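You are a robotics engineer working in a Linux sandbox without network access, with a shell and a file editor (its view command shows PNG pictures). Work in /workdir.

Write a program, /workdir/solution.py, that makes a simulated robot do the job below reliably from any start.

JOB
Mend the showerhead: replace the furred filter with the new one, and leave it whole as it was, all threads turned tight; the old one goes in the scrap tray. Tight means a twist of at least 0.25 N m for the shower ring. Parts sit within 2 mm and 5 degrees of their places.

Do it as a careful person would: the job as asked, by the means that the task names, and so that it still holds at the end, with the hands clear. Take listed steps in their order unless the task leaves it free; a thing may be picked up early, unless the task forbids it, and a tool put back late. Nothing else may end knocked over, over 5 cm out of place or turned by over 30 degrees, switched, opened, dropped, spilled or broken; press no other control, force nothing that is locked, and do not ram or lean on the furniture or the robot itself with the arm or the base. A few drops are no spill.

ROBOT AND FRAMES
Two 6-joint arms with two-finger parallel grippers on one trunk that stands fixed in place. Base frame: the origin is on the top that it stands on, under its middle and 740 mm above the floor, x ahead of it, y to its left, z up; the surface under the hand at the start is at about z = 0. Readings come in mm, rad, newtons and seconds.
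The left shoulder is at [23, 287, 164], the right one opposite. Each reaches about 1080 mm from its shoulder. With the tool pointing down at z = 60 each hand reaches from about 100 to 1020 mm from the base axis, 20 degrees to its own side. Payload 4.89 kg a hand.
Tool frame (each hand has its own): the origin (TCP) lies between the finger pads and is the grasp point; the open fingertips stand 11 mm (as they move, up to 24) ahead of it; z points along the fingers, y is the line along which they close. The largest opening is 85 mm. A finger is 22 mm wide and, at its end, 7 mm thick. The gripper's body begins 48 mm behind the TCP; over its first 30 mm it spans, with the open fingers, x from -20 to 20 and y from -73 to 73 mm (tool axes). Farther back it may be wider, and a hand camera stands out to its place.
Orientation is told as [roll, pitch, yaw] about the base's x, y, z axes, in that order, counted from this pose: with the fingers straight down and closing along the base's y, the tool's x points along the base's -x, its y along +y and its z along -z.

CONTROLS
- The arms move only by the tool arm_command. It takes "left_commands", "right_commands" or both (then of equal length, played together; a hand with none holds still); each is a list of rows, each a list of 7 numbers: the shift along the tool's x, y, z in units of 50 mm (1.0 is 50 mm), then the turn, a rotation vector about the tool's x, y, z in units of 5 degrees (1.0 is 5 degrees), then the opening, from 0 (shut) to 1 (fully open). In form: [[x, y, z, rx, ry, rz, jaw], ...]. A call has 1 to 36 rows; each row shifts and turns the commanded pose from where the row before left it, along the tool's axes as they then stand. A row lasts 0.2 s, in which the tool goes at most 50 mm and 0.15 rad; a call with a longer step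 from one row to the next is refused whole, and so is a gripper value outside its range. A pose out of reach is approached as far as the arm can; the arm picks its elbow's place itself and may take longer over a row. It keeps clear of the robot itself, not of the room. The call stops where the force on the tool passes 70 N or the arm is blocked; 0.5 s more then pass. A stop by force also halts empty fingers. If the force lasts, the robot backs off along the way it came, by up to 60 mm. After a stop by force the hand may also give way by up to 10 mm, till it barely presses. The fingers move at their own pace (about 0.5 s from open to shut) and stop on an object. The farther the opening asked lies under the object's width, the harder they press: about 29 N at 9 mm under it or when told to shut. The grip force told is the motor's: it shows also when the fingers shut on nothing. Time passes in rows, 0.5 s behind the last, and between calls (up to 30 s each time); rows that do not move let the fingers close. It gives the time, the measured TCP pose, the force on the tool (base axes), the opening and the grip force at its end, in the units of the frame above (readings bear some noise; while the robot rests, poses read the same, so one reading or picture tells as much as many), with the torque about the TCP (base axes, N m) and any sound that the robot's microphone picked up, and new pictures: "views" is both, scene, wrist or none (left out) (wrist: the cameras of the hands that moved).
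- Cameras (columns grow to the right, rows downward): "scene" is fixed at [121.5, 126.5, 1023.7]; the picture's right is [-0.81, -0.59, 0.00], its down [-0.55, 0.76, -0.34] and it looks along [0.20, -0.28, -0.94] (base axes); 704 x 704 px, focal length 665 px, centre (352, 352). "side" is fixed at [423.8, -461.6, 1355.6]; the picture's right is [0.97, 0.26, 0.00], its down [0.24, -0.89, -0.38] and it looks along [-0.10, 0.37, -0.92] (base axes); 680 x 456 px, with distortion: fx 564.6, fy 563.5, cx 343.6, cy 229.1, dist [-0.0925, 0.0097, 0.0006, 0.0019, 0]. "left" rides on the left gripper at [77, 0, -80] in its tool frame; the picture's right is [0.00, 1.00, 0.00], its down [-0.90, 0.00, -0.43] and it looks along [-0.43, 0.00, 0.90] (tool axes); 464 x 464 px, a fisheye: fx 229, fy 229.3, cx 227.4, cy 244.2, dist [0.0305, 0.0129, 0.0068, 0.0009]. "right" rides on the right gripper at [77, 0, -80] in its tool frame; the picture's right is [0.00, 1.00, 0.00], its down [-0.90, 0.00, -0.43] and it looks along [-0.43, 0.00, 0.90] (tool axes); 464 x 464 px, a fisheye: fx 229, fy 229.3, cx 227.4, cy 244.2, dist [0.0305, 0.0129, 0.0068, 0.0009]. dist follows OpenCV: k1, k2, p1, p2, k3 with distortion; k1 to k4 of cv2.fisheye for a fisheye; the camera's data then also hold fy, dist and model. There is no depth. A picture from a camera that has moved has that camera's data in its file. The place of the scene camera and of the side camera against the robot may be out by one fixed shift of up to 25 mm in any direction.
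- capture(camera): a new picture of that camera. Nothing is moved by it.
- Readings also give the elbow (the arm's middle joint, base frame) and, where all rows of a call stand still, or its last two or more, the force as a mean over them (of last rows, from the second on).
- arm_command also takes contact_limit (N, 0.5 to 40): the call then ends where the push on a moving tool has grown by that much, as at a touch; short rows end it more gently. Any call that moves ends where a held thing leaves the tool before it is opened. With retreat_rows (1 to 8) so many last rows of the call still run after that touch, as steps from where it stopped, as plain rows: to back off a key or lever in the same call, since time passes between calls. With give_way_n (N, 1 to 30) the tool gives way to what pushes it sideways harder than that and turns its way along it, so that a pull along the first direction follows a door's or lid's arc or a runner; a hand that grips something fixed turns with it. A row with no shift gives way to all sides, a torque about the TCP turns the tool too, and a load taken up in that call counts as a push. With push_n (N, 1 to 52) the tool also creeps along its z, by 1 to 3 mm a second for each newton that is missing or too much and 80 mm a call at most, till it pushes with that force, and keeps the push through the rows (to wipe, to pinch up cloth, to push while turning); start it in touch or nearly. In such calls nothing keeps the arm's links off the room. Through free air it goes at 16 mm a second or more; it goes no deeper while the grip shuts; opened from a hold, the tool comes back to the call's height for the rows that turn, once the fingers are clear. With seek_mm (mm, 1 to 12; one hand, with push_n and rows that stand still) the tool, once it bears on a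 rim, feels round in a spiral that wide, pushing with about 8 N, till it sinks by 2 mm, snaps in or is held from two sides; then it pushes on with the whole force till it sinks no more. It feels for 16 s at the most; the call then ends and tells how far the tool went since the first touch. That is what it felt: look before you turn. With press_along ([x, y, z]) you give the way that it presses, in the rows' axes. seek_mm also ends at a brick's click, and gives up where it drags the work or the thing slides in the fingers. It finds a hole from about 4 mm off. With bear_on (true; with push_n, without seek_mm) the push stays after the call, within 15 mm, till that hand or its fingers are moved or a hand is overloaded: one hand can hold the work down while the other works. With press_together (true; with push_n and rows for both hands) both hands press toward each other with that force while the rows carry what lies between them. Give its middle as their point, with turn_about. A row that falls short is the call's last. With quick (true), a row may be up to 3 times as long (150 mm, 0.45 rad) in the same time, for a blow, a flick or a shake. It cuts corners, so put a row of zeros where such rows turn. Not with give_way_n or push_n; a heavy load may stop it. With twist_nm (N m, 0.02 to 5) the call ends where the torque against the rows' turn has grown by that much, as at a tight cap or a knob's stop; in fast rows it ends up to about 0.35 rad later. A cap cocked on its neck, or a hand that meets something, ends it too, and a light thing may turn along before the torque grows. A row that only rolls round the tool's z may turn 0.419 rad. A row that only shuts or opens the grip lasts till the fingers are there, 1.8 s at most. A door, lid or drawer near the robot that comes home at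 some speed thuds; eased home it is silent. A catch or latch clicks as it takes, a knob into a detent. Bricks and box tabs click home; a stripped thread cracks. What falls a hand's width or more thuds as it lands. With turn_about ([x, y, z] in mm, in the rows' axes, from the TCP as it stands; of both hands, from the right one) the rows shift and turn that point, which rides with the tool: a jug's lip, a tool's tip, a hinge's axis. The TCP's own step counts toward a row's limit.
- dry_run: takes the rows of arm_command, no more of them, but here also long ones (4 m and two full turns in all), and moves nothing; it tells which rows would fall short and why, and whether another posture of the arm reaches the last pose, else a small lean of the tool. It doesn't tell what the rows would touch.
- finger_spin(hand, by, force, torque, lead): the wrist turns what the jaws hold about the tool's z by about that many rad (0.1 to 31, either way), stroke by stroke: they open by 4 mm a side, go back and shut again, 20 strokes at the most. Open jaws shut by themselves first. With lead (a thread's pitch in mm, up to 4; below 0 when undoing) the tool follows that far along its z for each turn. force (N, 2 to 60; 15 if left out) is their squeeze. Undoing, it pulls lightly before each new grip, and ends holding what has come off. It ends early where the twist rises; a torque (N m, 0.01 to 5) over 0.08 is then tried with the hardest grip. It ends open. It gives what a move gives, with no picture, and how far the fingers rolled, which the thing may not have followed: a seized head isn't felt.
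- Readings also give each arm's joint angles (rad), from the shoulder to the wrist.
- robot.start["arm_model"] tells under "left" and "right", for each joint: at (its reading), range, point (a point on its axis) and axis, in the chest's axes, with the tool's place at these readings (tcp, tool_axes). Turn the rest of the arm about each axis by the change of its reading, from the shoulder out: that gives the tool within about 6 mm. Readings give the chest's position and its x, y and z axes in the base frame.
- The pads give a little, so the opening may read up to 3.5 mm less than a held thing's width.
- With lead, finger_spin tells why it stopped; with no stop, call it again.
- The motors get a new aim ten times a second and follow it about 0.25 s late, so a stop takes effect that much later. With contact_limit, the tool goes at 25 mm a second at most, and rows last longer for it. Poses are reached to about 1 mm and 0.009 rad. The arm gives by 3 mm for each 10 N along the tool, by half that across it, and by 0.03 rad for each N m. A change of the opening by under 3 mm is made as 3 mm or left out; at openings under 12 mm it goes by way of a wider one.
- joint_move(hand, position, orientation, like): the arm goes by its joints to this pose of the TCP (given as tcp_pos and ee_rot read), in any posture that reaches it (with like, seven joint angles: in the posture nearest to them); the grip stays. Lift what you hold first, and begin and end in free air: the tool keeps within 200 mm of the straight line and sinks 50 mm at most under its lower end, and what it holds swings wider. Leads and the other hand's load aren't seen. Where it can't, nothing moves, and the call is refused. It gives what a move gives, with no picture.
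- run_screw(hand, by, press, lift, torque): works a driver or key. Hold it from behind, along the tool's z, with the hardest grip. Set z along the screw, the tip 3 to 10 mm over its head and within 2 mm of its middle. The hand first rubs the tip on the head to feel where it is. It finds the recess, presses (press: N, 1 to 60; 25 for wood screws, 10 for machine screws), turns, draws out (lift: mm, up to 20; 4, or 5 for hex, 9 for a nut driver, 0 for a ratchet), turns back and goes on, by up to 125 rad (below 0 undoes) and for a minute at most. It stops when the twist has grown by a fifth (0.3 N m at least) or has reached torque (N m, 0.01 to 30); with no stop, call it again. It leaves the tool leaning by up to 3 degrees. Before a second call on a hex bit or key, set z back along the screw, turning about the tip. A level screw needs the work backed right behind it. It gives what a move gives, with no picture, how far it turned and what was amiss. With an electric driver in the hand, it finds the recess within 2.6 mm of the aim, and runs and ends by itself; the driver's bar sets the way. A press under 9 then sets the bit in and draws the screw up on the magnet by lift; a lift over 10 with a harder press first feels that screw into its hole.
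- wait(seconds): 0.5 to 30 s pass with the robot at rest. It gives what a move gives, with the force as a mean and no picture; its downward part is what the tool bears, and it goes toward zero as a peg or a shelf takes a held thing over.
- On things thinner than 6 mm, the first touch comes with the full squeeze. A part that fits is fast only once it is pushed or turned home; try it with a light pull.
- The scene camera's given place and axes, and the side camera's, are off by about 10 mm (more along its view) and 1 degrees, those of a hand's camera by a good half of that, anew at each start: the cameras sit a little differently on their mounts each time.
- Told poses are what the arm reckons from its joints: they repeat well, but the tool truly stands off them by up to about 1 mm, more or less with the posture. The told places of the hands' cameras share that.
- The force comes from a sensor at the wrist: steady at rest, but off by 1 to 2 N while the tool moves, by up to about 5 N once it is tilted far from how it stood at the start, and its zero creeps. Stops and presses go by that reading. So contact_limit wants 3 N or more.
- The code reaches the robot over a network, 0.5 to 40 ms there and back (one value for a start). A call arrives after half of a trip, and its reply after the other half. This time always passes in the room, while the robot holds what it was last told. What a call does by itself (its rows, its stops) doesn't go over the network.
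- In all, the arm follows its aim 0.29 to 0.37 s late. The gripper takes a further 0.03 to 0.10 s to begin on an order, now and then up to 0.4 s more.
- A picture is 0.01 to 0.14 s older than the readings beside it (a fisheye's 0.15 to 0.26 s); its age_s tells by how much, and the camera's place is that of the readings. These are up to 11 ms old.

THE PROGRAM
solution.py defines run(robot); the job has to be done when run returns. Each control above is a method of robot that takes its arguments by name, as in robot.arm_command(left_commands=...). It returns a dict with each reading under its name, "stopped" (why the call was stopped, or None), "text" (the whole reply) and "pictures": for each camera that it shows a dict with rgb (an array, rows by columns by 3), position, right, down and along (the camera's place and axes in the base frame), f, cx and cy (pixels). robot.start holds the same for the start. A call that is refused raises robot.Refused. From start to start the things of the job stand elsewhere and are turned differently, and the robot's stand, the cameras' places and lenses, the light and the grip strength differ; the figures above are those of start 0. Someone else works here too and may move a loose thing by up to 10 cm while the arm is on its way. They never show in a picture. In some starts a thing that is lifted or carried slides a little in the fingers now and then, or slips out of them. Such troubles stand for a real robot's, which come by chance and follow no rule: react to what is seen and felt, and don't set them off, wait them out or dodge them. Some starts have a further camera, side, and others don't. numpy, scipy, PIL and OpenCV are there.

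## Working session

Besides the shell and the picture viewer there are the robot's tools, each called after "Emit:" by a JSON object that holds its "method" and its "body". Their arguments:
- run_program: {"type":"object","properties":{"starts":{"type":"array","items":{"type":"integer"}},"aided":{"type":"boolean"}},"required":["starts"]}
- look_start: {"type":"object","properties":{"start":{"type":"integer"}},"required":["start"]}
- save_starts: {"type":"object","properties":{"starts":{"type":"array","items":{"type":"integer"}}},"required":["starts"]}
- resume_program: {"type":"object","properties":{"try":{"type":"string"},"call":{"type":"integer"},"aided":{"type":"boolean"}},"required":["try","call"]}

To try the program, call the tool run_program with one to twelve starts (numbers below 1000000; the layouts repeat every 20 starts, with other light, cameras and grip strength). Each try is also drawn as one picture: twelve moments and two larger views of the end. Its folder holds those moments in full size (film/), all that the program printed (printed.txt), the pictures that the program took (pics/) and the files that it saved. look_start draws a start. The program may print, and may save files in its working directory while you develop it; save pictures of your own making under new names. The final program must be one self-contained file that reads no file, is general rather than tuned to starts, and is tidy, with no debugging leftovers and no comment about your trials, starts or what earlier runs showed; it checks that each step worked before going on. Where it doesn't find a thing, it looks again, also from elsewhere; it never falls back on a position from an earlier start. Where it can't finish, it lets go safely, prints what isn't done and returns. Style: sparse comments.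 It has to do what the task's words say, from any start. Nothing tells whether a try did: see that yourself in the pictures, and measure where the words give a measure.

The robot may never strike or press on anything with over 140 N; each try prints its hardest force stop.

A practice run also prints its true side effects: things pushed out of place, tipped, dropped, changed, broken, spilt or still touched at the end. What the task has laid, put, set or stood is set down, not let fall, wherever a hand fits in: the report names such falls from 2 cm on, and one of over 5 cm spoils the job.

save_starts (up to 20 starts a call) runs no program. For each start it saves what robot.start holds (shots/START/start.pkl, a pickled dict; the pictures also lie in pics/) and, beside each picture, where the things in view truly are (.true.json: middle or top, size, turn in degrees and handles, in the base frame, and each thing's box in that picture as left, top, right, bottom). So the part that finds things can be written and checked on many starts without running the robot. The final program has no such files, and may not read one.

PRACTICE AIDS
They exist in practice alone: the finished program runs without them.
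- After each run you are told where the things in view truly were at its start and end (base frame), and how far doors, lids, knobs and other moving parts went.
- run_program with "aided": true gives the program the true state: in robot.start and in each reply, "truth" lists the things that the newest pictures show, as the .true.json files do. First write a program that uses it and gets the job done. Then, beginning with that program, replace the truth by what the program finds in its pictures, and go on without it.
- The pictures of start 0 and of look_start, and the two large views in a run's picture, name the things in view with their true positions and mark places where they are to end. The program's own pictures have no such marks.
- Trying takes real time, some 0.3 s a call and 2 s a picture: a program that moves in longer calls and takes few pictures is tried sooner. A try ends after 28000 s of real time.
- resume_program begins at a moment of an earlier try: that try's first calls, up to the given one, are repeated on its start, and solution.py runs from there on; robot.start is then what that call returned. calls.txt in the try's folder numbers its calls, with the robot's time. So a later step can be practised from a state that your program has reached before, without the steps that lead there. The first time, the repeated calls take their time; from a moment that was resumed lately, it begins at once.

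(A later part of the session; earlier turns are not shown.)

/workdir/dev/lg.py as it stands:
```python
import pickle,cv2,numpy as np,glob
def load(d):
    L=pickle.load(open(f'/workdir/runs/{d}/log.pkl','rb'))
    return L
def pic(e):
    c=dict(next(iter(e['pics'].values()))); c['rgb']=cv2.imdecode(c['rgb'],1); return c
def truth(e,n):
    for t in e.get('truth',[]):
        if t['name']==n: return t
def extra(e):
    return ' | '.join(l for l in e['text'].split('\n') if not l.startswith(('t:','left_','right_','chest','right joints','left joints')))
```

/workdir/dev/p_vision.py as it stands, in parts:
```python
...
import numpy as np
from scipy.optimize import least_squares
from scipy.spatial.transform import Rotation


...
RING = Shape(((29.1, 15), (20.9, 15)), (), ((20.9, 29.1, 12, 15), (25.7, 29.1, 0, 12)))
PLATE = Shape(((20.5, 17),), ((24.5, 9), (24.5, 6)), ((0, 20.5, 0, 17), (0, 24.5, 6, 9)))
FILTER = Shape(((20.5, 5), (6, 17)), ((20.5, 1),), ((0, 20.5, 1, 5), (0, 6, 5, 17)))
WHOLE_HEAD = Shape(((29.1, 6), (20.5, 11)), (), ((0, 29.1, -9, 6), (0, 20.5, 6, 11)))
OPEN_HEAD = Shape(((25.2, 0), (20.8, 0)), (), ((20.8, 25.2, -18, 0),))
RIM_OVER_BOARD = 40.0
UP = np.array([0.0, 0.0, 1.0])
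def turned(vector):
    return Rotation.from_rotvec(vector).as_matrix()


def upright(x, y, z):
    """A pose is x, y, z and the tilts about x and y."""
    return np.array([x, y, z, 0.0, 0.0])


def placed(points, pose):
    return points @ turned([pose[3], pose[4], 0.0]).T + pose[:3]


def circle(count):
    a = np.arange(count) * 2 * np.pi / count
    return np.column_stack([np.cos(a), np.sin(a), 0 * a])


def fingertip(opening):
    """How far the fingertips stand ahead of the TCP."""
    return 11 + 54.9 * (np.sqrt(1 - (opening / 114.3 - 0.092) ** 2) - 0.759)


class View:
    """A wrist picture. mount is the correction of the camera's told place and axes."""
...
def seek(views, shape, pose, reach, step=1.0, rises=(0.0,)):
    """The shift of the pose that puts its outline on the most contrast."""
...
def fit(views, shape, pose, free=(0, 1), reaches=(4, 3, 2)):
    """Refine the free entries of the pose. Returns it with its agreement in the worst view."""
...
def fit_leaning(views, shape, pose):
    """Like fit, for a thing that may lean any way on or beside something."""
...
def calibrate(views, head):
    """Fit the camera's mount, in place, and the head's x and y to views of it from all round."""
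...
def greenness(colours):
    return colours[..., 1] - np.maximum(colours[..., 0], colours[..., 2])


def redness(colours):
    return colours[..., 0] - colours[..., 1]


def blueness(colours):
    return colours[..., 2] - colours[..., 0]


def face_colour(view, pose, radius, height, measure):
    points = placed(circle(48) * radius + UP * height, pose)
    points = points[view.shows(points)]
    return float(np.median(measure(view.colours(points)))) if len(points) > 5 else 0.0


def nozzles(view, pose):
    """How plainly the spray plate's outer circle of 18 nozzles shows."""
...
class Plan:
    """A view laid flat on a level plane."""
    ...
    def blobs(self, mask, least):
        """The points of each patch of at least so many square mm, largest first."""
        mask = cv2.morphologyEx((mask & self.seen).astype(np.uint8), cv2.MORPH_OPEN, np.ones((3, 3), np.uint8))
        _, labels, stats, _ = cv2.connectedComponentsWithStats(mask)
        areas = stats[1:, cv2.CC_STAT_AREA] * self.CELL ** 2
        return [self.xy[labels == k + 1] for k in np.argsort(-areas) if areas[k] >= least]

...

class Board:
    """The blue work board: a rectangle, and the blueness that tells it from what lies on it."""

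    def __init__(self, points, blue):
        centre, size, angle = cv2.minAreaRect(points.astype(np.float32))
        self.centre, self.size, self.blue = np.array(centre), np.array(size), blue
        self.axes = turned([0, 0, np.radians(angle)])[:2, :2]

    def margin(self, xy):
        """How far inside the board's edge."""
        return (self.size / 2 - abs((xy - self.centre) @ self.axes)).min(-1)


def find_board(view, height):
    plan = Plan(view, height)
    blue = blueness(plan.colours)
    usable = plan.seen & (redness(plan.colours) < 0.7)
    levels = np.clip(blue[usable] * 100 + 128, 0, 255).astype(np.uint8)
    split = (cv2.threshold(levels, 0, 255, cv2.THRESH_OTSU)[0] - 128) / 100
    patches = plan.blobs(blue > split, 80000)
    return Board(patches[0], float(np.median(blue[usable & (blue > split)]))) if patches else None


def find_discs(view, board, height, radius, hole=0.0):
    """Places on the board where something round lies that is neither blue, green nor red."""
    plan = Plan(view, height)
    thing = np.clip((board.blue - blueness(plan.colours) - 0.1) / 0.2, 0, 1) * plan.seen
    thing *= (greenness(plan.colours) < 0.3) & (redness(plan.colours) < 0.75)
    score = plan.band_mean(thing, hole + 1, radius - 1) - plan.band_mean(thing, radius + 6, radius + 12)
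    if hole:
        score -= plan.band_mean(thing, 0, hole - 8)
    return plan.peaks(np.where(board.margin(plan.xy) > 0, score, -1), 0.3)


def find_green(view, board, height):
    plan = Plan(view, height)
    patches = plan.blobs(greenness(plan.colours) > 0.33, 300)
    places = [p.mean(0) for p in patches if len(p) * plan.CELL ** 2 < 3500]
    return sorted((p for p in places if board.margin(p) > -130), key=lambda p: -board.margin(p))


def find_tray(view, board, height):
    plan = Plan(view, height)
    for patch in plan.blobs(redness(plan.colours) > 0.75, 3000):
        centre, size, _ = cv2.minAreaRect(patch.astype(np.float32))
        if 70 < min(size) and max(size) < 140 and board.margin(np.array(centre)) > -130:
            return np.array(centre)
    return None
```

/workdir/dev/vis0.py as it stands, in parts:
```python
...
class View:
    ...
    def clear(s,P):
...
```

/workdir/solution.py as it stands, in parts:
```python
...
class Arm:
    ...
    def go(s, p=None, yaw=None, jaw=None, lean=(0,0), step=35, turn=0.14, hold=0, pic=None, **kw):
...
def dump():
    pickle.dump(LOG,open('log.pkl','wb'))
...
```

```bash
cd /workdir/dev && python3 - <<'E'
s=open('p_vision.py').read()
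a=s.index('class Board:'); b=s.index('def find_discs')
s=s[:a]+'''class Board:
    """The blue work board: a rectangle, with its bare places and the clutter on it."""

    def __init__(self, plan, points, bare):
        centre, size, angle = cv2.minAreaRect(points.astype(np.float32))
        self.centre, self.size = np.array(centre), np.array(size)
        self.axes = turned([0, 0, np.radians(angle)])[:2, :2]
        self.blue = float(np.median(blueness(plan.colours)[bare]))
        self.bare = points[::23]
        self.clutter = np.vstack([[[1e4, 1e4]], *plan.blobs(~bare & (self.margin(plan.xy) > 10), 60)])[::3]

    def margin(self, xy):
        """How far inside the board's edge."""
        return (self.size / 2 - abs((xy - self.centre) @ self.axes)).min(-1)


def find_board(view, height):
    plan = Plan(view, height)
    blue = blueness(plan.colours)
    usable = plan.seen & (redness(plan.colours) < 0.7)
    levels = np.clip(blue[usable] * 100 + 128, 0, 255).astype(np.uint8)
    split = (cv2.threshold(levels, 0, 255, cv2.THRESH_OTSU)[0] - 128) / 100
    bare = usable & (blue > split) & (greenness(plan.colours) < 0.3)
    patches = plan.blobs(bare, 80000)
    return Board(plan, patches[0], bare) if patches else None


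'''+s[b:]
s=s.replace("from scipy.optimize import least_squares\n","from scipy.optimize import least_squares\nfrom scipy.spatial import cKDTree\n")
open('p_vision.py','w').write(s)
E
cat > p_robot.py <<'E'


class Mishap(Exception):
    """A step went wrong and can be tried again."""


class Unfinished(Exception):
    """The job cannot go on."""


def pointing_down(yaw):
    return turned(UP * yaw) @ np.diag([-1.0, 1.0, -1.0])


def distance(a, b):
    return np.linalg.norm(np.asarray(a)[..., :2] - np.asarray(b)[..., :2], axis=-1)


class Hand:
    """One arm, kept pointing down and moved in base coordinates."""

    def __init__(self, robot, side):
        self.robot, self.side, self.mount = robot, side, np.zeros(6)
        self.read(robot.start)
        self.jaw = min(self.width, 85.0)

    def read(self, reply):
        def value(name):
            return np.array(reply[f"{self.side}_{name}"], float)

        self.tcp, self.width, self.twist = value("tcp_pos"), float(value("grip_width")), value("moment")[2]
        self.tool = Rotation.from_euler("xyz", value("ee_rot")).as_matrix() @ pointing_down(0.0)
        joints = value("joint angles")
        wound = joints[6] - joints[0] if self.side == "left" else joints[0] - joints[6]
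        yaw = np.arctan2(-self.tool[1, 0], -self.tool[0, 0])
        self.yaw = yaw + 2 * np.pi * np.round((wound - yaw) / (2 * np.pi))
        self.reply = reply
        return reply.get("stopped")

    def play(self, steps, **options):
        """Run steps of mm and rad in the tool's axes. Returns why they were stopped."""
        rows = [[*map(float, s[:3] / 50), *map(float, np.degrees(s[3:]) / 5), self.jaw / 85] for s in steps]
        for first in range(0, len(rows), 36):
            commands = {f"{self.side}_commands": rows[first:first + 36]}
            stopped = self.read(self.robot.arm_command(**commands, **options))
            if stopped:
                return stopped
        return None

    def move(self, xy=None, z=None, yaw=None, step=30.0):
        goal = np.array([*(self.tcp[:2] if xy is None else xy[:2]), self.tcp[2] if z is None else z])
        turn = 0.0 if yaw is None else yaw - self.yaw
        count = int(np.ceil(max(np.linalg.norm(goal - self.tcp) / step, abs(turn) / 0.13, 1)))
        steps = np.zeros((count, 6))
        for k in range(count):
            steps[k, :3] = (goal - self.tcp) @ pointing_down(self.yaw + turn * k / count) / count
        steps[:, 5] = -turn / count
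        lean = Rotation.from_matrix(self.tool.T @ pointing_down(self.yaw)).as_rotvec()
        steps[0, 3:5] = np.clip(lean[:2], -0.05, 0.05)
        if self.play(steps) or np.linalg.norm(goal - self.tcp) > 12:
            raise Mishap("the hand didn't get where it was sent")

    def settle(self, xy, z):
        for _ in range(3):
            self.move(xy, z, step=10)
            if distance(self.tcp, xy) < 0.3:
                break

    def lower(self, z, step=2.0):
        """Go down to this height, or to a touch."""
        count = int(np.ceil(max((self.tcp[2] - z) / step, 1)))
        return self.play(np.tile([0, 0, (self.tcp[2] - z) / count, 0, 0, 0], (count, 1)), contact_limit=4)

    def rise(self, z, step=10.0):
        if z > self.tcp[2]:
            count = int(np.ceil((z - self.tcp[2]) / step))
            if self.play(np.tile([0, 0, (self.tcp[2] - z) / count, 0, 0, 0], (count, 1))):
                raise Mishap("the lift was stopped")

    def fingers(self, opening):
        self.jaw = opening
        self.play(np.zeros((4, 6)))

    def look(self):
        self.read(self.robot.capture(camera=self.side))
        return View(self.reply["pictures"][self.side], self.tcp, self.tool, self.width, self.mount)

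    def spin(self, by, torque):
        stopped = self.read(self.robot.finger_spin(hand=self.side, by=by, force=25, torque=torque,
                                                   lead=float(np.copysign(THREAD_LEAD, by))))
        return stopped or ""


@dataclass(frozen=True)
class Part:
    """width: across the grip. grip: the TCP's height over the foot. seat: the foot's height over the rim."""
    name: str
    shape: Shape
    width: float
    grip: float
    seat: float

    @property
    def height(self):
        return max(height for _, height in self.shape.edges)


SHOWER_RING = Part("shower ring", RING, 57.5, 22.0, -5.5)
SPRAY_PLATE = Part("spray plate", PLATE, 41.0, 32.5, -6.0)
OLD_FILTER = Part("furred filter", FILTER, 12.0, 35.5, -18.0)
NEW_FILTER = Part("new filter", FILTER, 12.0, 35.5, -18.0)
THREAD_LEAD = 2.0
RING_HOME = -9.0
TIGHT = 0.45
IN_BORE_OPENING = 15.5
HOVER = 53.0
VIEWPOINTS = ((300, 0, 300), (320, -170, 280), (320, 170, 280), (400, 0, 330))
# The robot's own stand and shoulders, as x, y and radius.
BODY = np.array([(0, 0, 85), (45, 0, 50), (70, -228, 75), (70, 228, 75)], float)


class Job:
    def __init__(self, robot):
        self.hand, self.other = Hand(robot, "left"), Hand(robot, "right")
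        self.head = upright(0, 0, 12 + RIM_OVER_BOARD)
        self.board = self.tray = self.held = None
        self.places = {}
        self.grey = 0.0
        self.offset, self.hang = np.zeros(2), 0.0

    @property
    def rim(self):
        return self.head[2]

    @property
    def floor(self):
        return self.rim - RIM_OVER_BOARD

    def on_head(self, xy):
        return distance(xy, self.head) < 15

    # Looking

    def overview(self, viewpoint):
        self.hand.rise(self.rim + HOVER)
        self.hand.jaw = 85.0
        self.hand.move(viewpoint[:2], viewpoint[2], 0.0)
        return self.hand.look()

    def survey(self):
        """Find the board, the head, the tray and the new filter."""
        heads = []
        self.hand.rise(310)
        for viewpoint in VIEWPOINTS:
            view = self.overview(viewpoint)
            board = find_board(view, self.floor)
            if board is None:
                continue
            if self.board is None or board.size.prod() > 1.05 * self.board.size.prod():
                self.board = board
            heads += find_discs(view, board, self.rim + 6, 29)[:2]
            if self.tray is None:
                self.tray = find_tray(view, board, self.floor + 16)
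            for xy in find_green(view, board, self.floor + 5)[:1]:
                self.places.setdefault(NEW_FILTER, xy)
            if self.tray is not None and NEW_FILTER in self.places:
                self.other.rise(320)
                self.other.move(self.board.centre + [270, -350], 320)
                if any(self.measure_head(xy) for xy in heads):
                    return
                heads = []
        raise Unfinished("the showerhead, the new filter and the scrap tray weren't all found")

    def measure_head(self, xy):
        """Calibrate the camera on the head from all round, and feel how high the head is."""
        hand = self.hand
        hand.mount[:] = 0
        hand.move(xy, self.rim + 138, 0.0)
        views = [hand.look()]
        head, quality = fit(views, WHOLE_HEAD, seek(views, WHOLE_HEAD, upright(*xy, self.rim), 22, 1.5), (0, 1, 2))
        if quality < 0.5:
            return False
        head[2] = self.rim
        for yaw, back, z in ((0, 77, HOVER), (np.pi / 2, 0, HOVER), (0, 0, HOVER), (-np.pi / 2, 0, HOVER),
                             (-np.pi / 2, 77, HOVER), (-np.pi, 0, HOVER), (-np.pi, 0, 138)):
            hand.move(head[:2] - back * pointing_down(yaw)[:2, 0], self.rim + z, yaw)
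            views.append(hand.look())
        head, quality = calibrate(views, head)
        if quality < 0.5:
            return False
        top = SPRAY_PLATE.seat + SPRAY_PLATE.height + 1 + fingertip(0)
        hand.jaw = 0.0
        hand.move(head, self.rim + top + 12, 0.0)
        if not hand.lower(self.rim + top - 12, 1.0):
            hand.rise(self.rim + HOVER)
            return False
        head[2] = hand.tcp[2] - top
        hand.rise(self.rim + HOVER)
        self.head, _ = calibrate(views, head)
        self.grey = face_colour(views[3], self.head, 12, 11, blueness)
        self.places.update({part: self.head[:2] for part in (SHOWER_RING, SPRAY_PLATE, OLD_FILTER)})
        self.board.clutter = self.board.clutter[distance(self.board.clutter, self.places[NEW_FILTER]) > 35]
        return True

    def sight_head(self, view, shape, rise=0.0):
        """Update the head's place from a shape that sits on it."""
        guess = self.head + [0, 0, rise, 0, 0]
        for reach in (4, 14):
            pose, quality = fit([view], shape, seek([view], shape, guess, reach))
            if self.is_plate(view, pose, quality) if shape is PLATE else quality > 0.62:
                self.head[:2] = pose[:2]
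                return True
        return False

    @staticmethod
    def is_plate(view, pose, quality):
        return quality > 0.42 and nozzles(view, pose) > 0.13

    def looks_like(self, part, view, pose, quality):
        if part is SHOWER_RING:
            return quality > 0.62
        if part is SPRAY_PLATE:
            return self.is_plate(view, pose, quality)
        if part is NEW_FILTER:
            return quality > 0.5 and face_colour(view, pose, 3, 17, greenness) > 0.25
        brown = face_colour(view, pose, 3, 17, blueness) < self.grey - 0.22
        return quality > 0.5 and brown and face_colour(view, pose, 3, 17, greenness) < 0.25

    def seated(self, part, view):
        """The part's pose if the view shows it in its place in the head."""
        if part is SHOWER_RING:
            guesses = [seek([view], RING, self.head + [0, 0, z, 0, 0], 4) for z in (RING_HOME, part.seat, 0)]
            pose, quality = max((fit([view], RING, guess) for guess in guesses), key=lambda found: found[1])
            return pose if quality > 0.5 else None
        found = self.sight_head(view, PLATE, part.seat) if part is SPRAY_PLATE else self.sight_head(view, OPEN_HEAD)
        pose = self.head + [0, 0, part.seat, 0, 0]
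        return pose if found and self.looks_like(part, view, pose, 1.0) else None

    def obstacles(self, but=None):
        others = [xy + circle(12)[:, :2] * part.shape.radius for part, xy in self.places.items() if part is not but]
        return cKDTree(np.vstack([self.board.clutter, *others]))

    def free_yaw(self, part, xy, yaws=np.arange(-6, 4) * np.pi / 6):
        """The yaw that leaves the most room round the fingers and the camera."""
        obstacles = self.obstacles(part)

        def room(yaw):
            ahead, across = pointing_down(yaw)[:2, :2].T
            knuckles = xy + np.outer([-1, 1], across) * (part.width / 2 + 30)
            low = 30 if self.on_head(xy) else obstacles.query(knuckles)[0].min()
            high = np.array([xy + 85 * ahead, xy + 55 * across, xy - 55 * across])
            body = (distance(high[:, None], BODY) - BODY[:, 2]).min() - 25
            return min(low, 30) + 2 * min(body, 30) - 4 * abs(yaw)

        return max(yaws, key=room)

    def hover(self, part, xy, yaw):
        self.hand.rise(self.rim + HOVER)
        self.hand.jaw = part.width + 18
        self.hand.move(xy, self.rim + HOVER, yaw)
        return self.hand.look()

    def examine(self, part, xy):
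        """The part's pose if it lies about here."""
        yaw = self.free_yaw(part, xy)
        views = [self.hover(part, xy, yaw)]
        if self.on_head(xy):
            pose = self.seated(part, views[0])
            if pose is not None:
                return pose
        else:
            pose, quality = fit(views, part.shape, seek(views, part.shape, upright(*xy, self.floor), 18))
            room = min(self.board.margin(pose[:2]) - 6, self.obstacles(part).query(pose[:2])[0])
            if room > part.shape.radius and quality > 0.55 and self.looks_like(part, views[0], pose, quality):
                return pose
        if all(distance(xy, seen) > 30 for seen in self.candidates(part, views[0])) and not self.on_head(xy):
            return None
        turns = [turn for turn in yaw + np.array([-2, -1.5, -1, 1, 1.5, 2]) if -np.pi <= turn <= np.pi / 2]
        views.append(self.hover(part, xy, self.free_yaw(part, xy, turns)))
        pose, quality = fit_leaning(views, part.shape, upright(*xy, self.rim - 6 if self.on_head(xy) else self.floor))
        if np.hypot(*pose[3:]) < 0.08 and abs(pose[2] - self.floor) < 3:
            pose, quality = fit(views, part.shape, upright(*pose[:2], self.floor))
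        return pose if self.looks_like(part, views[0], pose, quality) else None

    def candidates(self, part, view):
        if part is NEW_FILTER:
            return find_green(view, self.board, self.floor + 5)
        radius, height = part.shape.clear[0]
        hole = 21 if part is SHOWER_RING else 0
        return find_discs(view, self.board, self.floor + height, radius, hole)

    def locate(self, part):
        """Look where the part was last, then all over the board."""
        guesses = [self.places[part]]
        for viewpoint in (*VIEWPOINTS, None):
            for xy in guesses:
                pose = self.examine(part, xy)
                if pose is not None:
                    self.places[part] = pose[:2]
                    return pose
            if viewpoint is not None:
                taken = [xy for other, xy in self.places.items() if other is not part]
                guesses = [xy for xy in self.candidates(part, self.overview(viewpoint))
                           if min(distance(xy, [self.head[:2], *taken])) > 25] + [self.head[:2].copy()]
        raise Unfinished(f"the {part.name} wasn't found")

    # Handling

    def pick(self, part):
        hand = self.hand
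        for _ in range(3):
            pose = self.locate(part)
            if distance(pose, hand.tcp) < 6:
                break
        lean = np.hypot(*pose[3:])
        top = placed(UP * part.height, pose)
        xy, z = pose[:2], pose[2] + part.grip
        if lean > 0.08:
            yaws = np.arctan2(-pose[3], pose[4]) + np.pi * np.arange(-2, 2)
            hand.move(yaw=self.free_yaw(part, xy, yaws[(yaws > -3.5) & (yaws < 1.9)]))
            xy = placed(UP * (part.height + 6), pose)[:2]
            z = top[2] + part.grip - part.height - 3 * np.sin(lean)
        else:
            hand.move(yaw=self.free_yaw(part, xy))
        if part.shape is FILTER and self.on_head(xy):
            hand.fingers(IN_BORE_OPENING)
        hand.settle(xy, z + 20)
        hand.lower(z)
        if hand.tcp[2] > z + (2.5 if lean < 0.08 else 5):
            raise Mishap(f"the fingers met something on their way to the {part.name}")
        self.clasp(part, pose)
        if lean > 0.08:
            raise Mishap(f"the {part.name} has to be laid flat first")

    def clasp(self, part, pose):
        hand = self.hand
        hand.fingers(max(part.width - 12, 0))
        self.held = part
        self.offset = np.array([(pose[:3] - hand.tcp) @ hand.tool[:, 0], 0.0])
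        self.hang = hand.tcp[2] - pose[2] + part.shape.radius * np.sin(np.hypot(*pose[3:]))
        if not self.holding():
            raise Mishap(f"the {part.name} wasn't caught")

    def holding(self):
        return self.held is not None and abs(self.hand.width - self.held.width) < 3.5

    def check_hold(self, view):
        """The held part must still sit in the fingers as it was taken."""
        hand, shape = self.hand, self.held.shape
        taken = upright(*(hand.tcp[:2] + hand.tool[:2, :2] @ self.offset), hand.tcp[2] - self.hang)
        pose, quality = fit([view], shape, seek([view], shape, taken, 3, 0.75))
        if not self.holding() or quality < 0.3 or distance(pose, taken) > 1.6:
            raise Mishap(f"the {self.held.name} slid in the fingers")

    def carry(self, xy, spare=0.0):
        """Take the held part to this place, as low as what lies under the way allows."""
        hand = self.hand
        way = np.linspace(hand.tcp[:2], xy[:2], 40)
        if distance(way, self.head).min() < 69:
            foot = self.rim + (18 if self.on_head(self.places[SPRAY_PLATE]) else 6)
        elif self.obstacles(self.held).query(way)[0].min() < 50 or self.board.margin(way).min() < 30:
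            foot = self.floor + 38
        else:
            foot = self.floor + 12
        try:
            hand.rise(foot + self.hang + spare, 6)
            hand.move(z=foot + self.hang + spare, step=10)
            hand.move(xy, step=20)
        finally:
            self.places[self.held] = hand.tcp[:2]
        if not self.holding():
            raise Mishap(f"the {self.held.name} slipped out of the fingers")

    def release(self, opening):
        part, self.held = self.held, None
        self.places[part] = self.hand.tcp[:2]
        self.hand.fingers(opening)
        self.hand.rise(self.rim + HOVER, 6)

    def set_down(self, height):
        """Lower the held part till it touches, and let go."""
        hand = self.hand
        if not hand.lower(height + self.hang + 14, 4):
            hand.lower(height + self.hang - 8)
        if not self.holding():
            raise Mishap(f"the {self.held.name} slipped out of the fingers")
        self.release(self.held.width + 14)

    def park(self, part, spare=0.0):
        """Set the held part down on a bare place of the board."""
        bare = self.board.bare
        room = np.minimum(self.obstacles(part).query(bare)[0], 75) + 0.5 * np.minimum(self.board.margin(bare), 125)
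        spot = bare[np.argmax(room - 0.15 * distance(bare, self.head))]
        if distance(self.hand.tcp, self.head) < 30:
            self.carry(self.head[:2] + (spot - self.head[:2]) * 72 / distance(spot, self.head), spare)
        self.carry(spot, spare)
        self.set_down(self.floor)

    def discard(self, part):
        hand = self.hand
        for _ in range(3):
            self.carry(self.tray - 45 * hand.tool[:2, 0])
            view = hand.look()
            tray = find_tray(view, self.board, self.floor + 16)
            if tray is None:
                break
            moved, self.tray = distance(tray, self.tray), tray
            if moved < 20:
                self.carry(tray)
                self.set_down(self.floor + 4)
                return
        self.park(part)
        self.find_tray_again()
        raise Mishap("the scrap tray wasn't where it had been")

    def find_tray_again(self):
        for viewpoint in VIEWPOINTS:
            tray = find_tray(self.overview(viewpoint), self.board, self.floor + 16)
            if tray is not None:
                self.tray = tray
                return
        raise Unfinished("the scrap tray wasn't found")

    def insert(self, part):
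        """Put the held part on its seat in the head, feeling about if it catches."""
        hand = self.hand
        self.carry(self.head[:2] - 72 * hand.tool[:2, 0])
        view = hand.look()
        self.check_hold(view)
        if not (self.sight_head(view, PLATE, SPRAY_PLATE.seat) if part is SHOWER_RING else self.sight_head(view, OPEN_HEAD)):
            raise Mishap("the head wasn't seen")
        aim = self.head[:2] - hand.tool[:2, :2] @ self.offset
        self.carry(aim)
        home = self.rim + part.seat + self.hang
        z = self.rim + 3 + self.hang if part is not SHOWER_RING else hand.tcp[2]
        for shift in np.vstack([np.zeros(3), circle(6) * 0.7, circle(9) * 1.4]):
            hand.settle(aim + shift[:2], z)
            hand.lower(home - 3, 1.2)
            if not self.holding():
                raise Mishap(f"the {part.name} slipped out of the fingers")
            if hand.tcp[2] < home + 1.5:
                break
            z = hand.tcp[2] + 2.5
            hand.rise(z)
        else:
            raise Mishap(f"the {part.name} didn't go in")
        self.release(IN_BORE_OPENING if part.shape is FILTER else part.width + 14)
        if self.seated(part, self.hover(part, self.head, hand.yaw)) is None:
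            raise Mishap(f"the {part.name} doesn't sit right")

    def let_go(self):
        """Free the hand, setting down what it holds."""
        if self.holding():
            try:
                self.park(self.held, spare=6.0)
            except Mishap:
                if self.holding():
                    self.set_down(self.floor)
        if self.held is not None:
            self.release(self.hand.width + 4 if self.on_head(self.hand.tcp) else self.held.width + 14)
        self.hand.rise(self.rim + HOVER, 6)

    def bring(self, part, deliver):
        for _ in range(8):
            try:
                if self.held is None:
                    self.pick(part)
                return deliver(part)
            except Mishap as mishap:
                print(f"Trying again: {mishap}.")
                self.let_go()
        raise Unfinished(f"the {part.name} couldn't be handled")

    # The thread

    def reach_round_ring(self, foot):
        hand = self.hand
        hand.jaw = SHOWER_RING.width + 18
        hand.move(self.head, self.rim + HOVER, 0.0)
        hand.settle(self.head, self.rim + foot + SHOWER_RING.grip + 20)
        hand.lower(self.rim + foot + SHOWER_RING.grip, 3)

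    def unscrew(self):
        hand = self.hand
        self.reach_round_ring(RING_HOME)
        for _ in range(4):
            if "come off" in hand.spin(-20, 1.2):
                hand.jaw = SHOWER_RING.width - 12
                self.held, self.hang = SHOWER_RING, SHOWER_RING.grip
                return
        raise Unfinished("the shower ring doesn't come off")

    def tighten(self):
        hand = self.hand
        self.reach_round_ring(SHOWER_RING.seat)
        for _ in range(4):
            if "torque" in hand.spin(20, TIGHT):
                break
        else:
            raise Unfinished("the shower ring doesn't get tight")
        hand.fingers(SHOWER_RING.width + 18)
        if not self.sight_head(self.hover(SHOWER_RING, self.head, 0.0), WHOLE_HEAD):
            raise Unfinished("the shower ring doesn't sit right")


def run(robot):
    job = Job(robot)
    steps = [
        ("find the parts", job.survey),
        ("unscrew the ring", job.unscrew),
        ("put the ring aside", lambda: job.bring(SHOWER_RING, job.park)),
        ("put the spray plate aside", lambda: job.bring(SPRAY_PLATE, job.park)),
        ("scrap the furred filter", lambda: job.bring(OLD_FILTER, job.discard)),
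        ("fit the new filter", lambda: job.bring(NEW_FILTER, job.insert)),
        ("fit the spray plate", lambda: job.bring(SPRAY_PLATE, job.insert)),
        ("put the ring on", lambda: job.bring(SHOWER_RING, job.insert)),
        ("tighten the ring", job.tighten),
    ]
    try:
        while steps:
            steps[0][1]()
            steps.pop(0)
        print("The showerhead is mended.")
    except (Unfinished, Mishap, robot.Refused) as trouble:
        print(f"Stopped: {trouble}. Not done: {', '.join(name for name, _ in steps)}.")
    try:
        job.let_go()
        job.hand.rise(job.rim + 200, 20)
    except (Mishap, robot.Refused) as trouble:
        print(f"The hand may not be clear: {trouble}.")
E
cat > hook.py <<'E'


import pickle as _pickle, sys as _sys, traceback as _tb
class _Proxy:
    def __init__(s, robot):
        s.robot, s.log, s.Refused, s.start = robot, [], robot.Refused, robot.start
        s.add('start', {}, robot.start)
    def add(s, name, kw, r):
        e = {k: v for k, v in r.items() if k not in ('pictures', 'scene', 'side', 'left', 'right')}
        e['pics'] = {k: {**v, 'rgb': cv2.imencode('.png', v['rgb'])[1]} for k, v in (r.get('pictures') or {}).items() if k == 'left'}
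        e['call'], e['kw'] = name, kw
        e['stack'] = [f.name for f in _tb.extract_stack() if f.filename == __file__ and f.name not in ('add', 'f', 'run', '_run', '<lambda>', 'play', '<genexpr>')]
        s.log.append(e)
    def __getattr__(s, name):
        def f(**kw):
            r = getattr(s.robot, name)(**kw); s.add(name, kw, r); return r
        return f
_run = run
def run(robot):
    p = _Proxy(robot)
    try: _run(p)
    finally: _pickle.dump(p.log, open('log.pkl', 'wb'))
E
cat > build.sh <<'E'
#!/bin/sh
cd /workdir/dev
cat p_vision.py p_robot.py > prog.py
if [ "$1" = clean ]; then cp prog.py ../solution.py; else cat prog.py hook.py $2 > ../solution.py; fi
python3 -m py_compile ../solution.py && rm -rf ../__pycache__
E
chmod +x build.sh && ./build.sh
```

```text
(no output)
```

Emit:
{"method": "run_program", "body": {"starts": [21], "aided": true}}

```text
start 21: the program crashed; ended at 5 s after 3 calls; force stops 0; side effects: none; picture: runs/007_start21/film.png
truly, at the start (base frame, mm): filter middle [221.0, -98.0, 21.0], turned -50.0 degrees; spray plate middle [300.0, -80.0, 55.0], turned -90.0 degrees; shower ring middle [300.0, -80.0, 50.0], turned -90.0 degrees; scrap top [380.0, 190.0, 16.0], turned -90.0 degrees; showerhead leaflet middle [635.0, -69.0, 133.0], turned -93.0 degrees; scrap tray middle [380.0, 190.0, 23.0], turned -90.0 degrees; blue work board middle [350.0, -50.0, 16.0], turned -90.0 degrees; showerhead middle [300.0, -4.0, 32.0], turned -90.0 degrees
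truly, at the end (base frame, mm): filter middle [221.0, -98.0, 21.0], turned -50.0 degrees; spray plate middle [300.0, -80.0, 55.0], turned -90.0 degrees; shower ring middle [300.0, -80.0, 50.0], turned -90.0 degrees; scrap top [380.0, 190.0, 16.0], turned -90.0 degrees; showerhead middle [300.0, -4.0, 32.0], turned -90.0 degrees; blue work board middle [350.0, -50.0, 16.0], turned -90.0 degrees; showerhead leaflet middle [635.0, -69.0, 133.0], turned -93.0 degrees; scrap tray middle [380.0, 190.0, 23.0], turned -90.0 degrees
Traceback (most recent call last):
  File "solution.py", line 878, in run
    try: _run(p)
         ~~~~^^^
  File "solution.py", line 848, in run
    steps[0][1]()
    ~~~~~~~~~~~^^
  File "solution.py", line 482, in survey
    view = self.overview(viewpoint)
  File "solution.py", line 475, in overview
    return self.hand.look()
           ~~~~~~~~~~~~~~^^
  File "solution.py", line 412, in look
    self.read(self.robot.capture(camera=self.side))
    ~~~~~~~~~^^^^^^^^^^^^^^^^^^^^^^^^^^^^^^^^^^^^^^
  File "solution.py", line 358, in read
    self.tcp, self.width, self.twist = value("tcp_pos"), float(value("grip_width")), value("moment")[2]
                                       ~~~~~^^^^^^^^^^^
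  File "solution.py", line 356, in value
    return np.array(reply[f"{self.side}_{name}"], float)
                    ~~~~~^^^^^^^^^^^^^^^^^^^^^^^
KeyError: 'left_tcp_pos'
```

```bash
cd /workdir/dev && python3 - <<'E'
s=open('p_robot.py').read()
s=s.replace('''        self.read(self.robot.capture(camera=self.side))
''','''        self.play(np.zeros((1, 6)), views="wrist")
''')
open('p_robot.py','w').write(s)
E
./build.sh
cat > show.py <<'E'
import sys
from lg import *
np.set_printoptions(precision=1,suppress=True,linewidth=220)
L=load(sys.argv[1]); a=int(sys.argv[2]) if len(sys.argv)>2 else 0; b=int(sys.argv[3]) if len(sys.argv)>3 else len(L)
prev={}
for i,e in enumerate(L):
    ch=[]
    for t in e.get('truth',[]):
        if t['name'] in('filter','furred filter','spray plate','shower ring','showerhead','scrap tray'):
            k=(tuple(int(x) for x in t['centre']),t['tilt'])
            if prev.get(t['name'])!=k: ch.append(f"{t['name'].split()[-1] if t['name']!='furred filter' else 'old'}{k[0]}t{k[1]}".replace(' ',''))
            prev[t['name']]=k
    if a<=i<b: print(i,f"{e['t']:.0f}",'>'.join(e['stack'][-3:]),np.array(e['left_tcp_pos']),f"y{e['left_ee_rot'][2]:.1f} w{e['left_grip_width']}",'F',np.array(e['left_contact_force']),(e.get('stopped') or '')[:70],'SHORT' if 'out of reach' in e.get('text','') else '',e.get('sound',''),' '.join(ch))
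E
```

```text
(no output)
```

Emit:
{"method": "run_program", "body": {"starts": [21], "aided": true}}

```text
start 21: the program ran to its end; ended at 388 s after 162 calls; force stops 0; side effects: none; picture: runs/008_start21/film.png
truly, at the start (base frame, mm): filter middle [221.0, -98.0, 21.0], turned -50.0 degrees; spray plate middle [300.0, -80.0, 55.0], turned -90.0 degrees; shower ring middle [300.0, -80.0, 50.0], turned -90.0 degrees; scrap top [380.0, 190.0, 16.0], turned -90.0 degrees; showerhead leaflet middle [635.0, -69.0, 133.0], turned -93.0 degrees; scrap tray middle [380.0, 190.0, 23.0], turned -90.0 degrees; blue work board middle [350.0, -50.0, 16.0], turned -90.0 degrees; showerhead middle [300.0, -4.0, 32.0], turned -90.0 degrees
truly, at the end (base frame, mm): spray plate middle [300.0, -80.0, 55.0], turned -90.0 degrees; shower ring middle [299.0, -80.0, 50.0], turned -2.0 degrees; furred filter middle [381.0, 190.0, 25.0], turned -90.0 degrees; scrap top [380.0, 190.0, 16.0], turned -90.0 degrees; showerhead middle [299.0, -4.0, 32.0], turned -90.0 degrees; blue work board middle [350.0, -50.0, 16.0], turned -90.0 degrees; scrap tray middle [380.0, 190.0, 23.0], turned -90.0 degrees; showerhead leaflet middle [635.0, -69.0, 133.0], turned -93.0 degrees
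The showerhead is mended.
```

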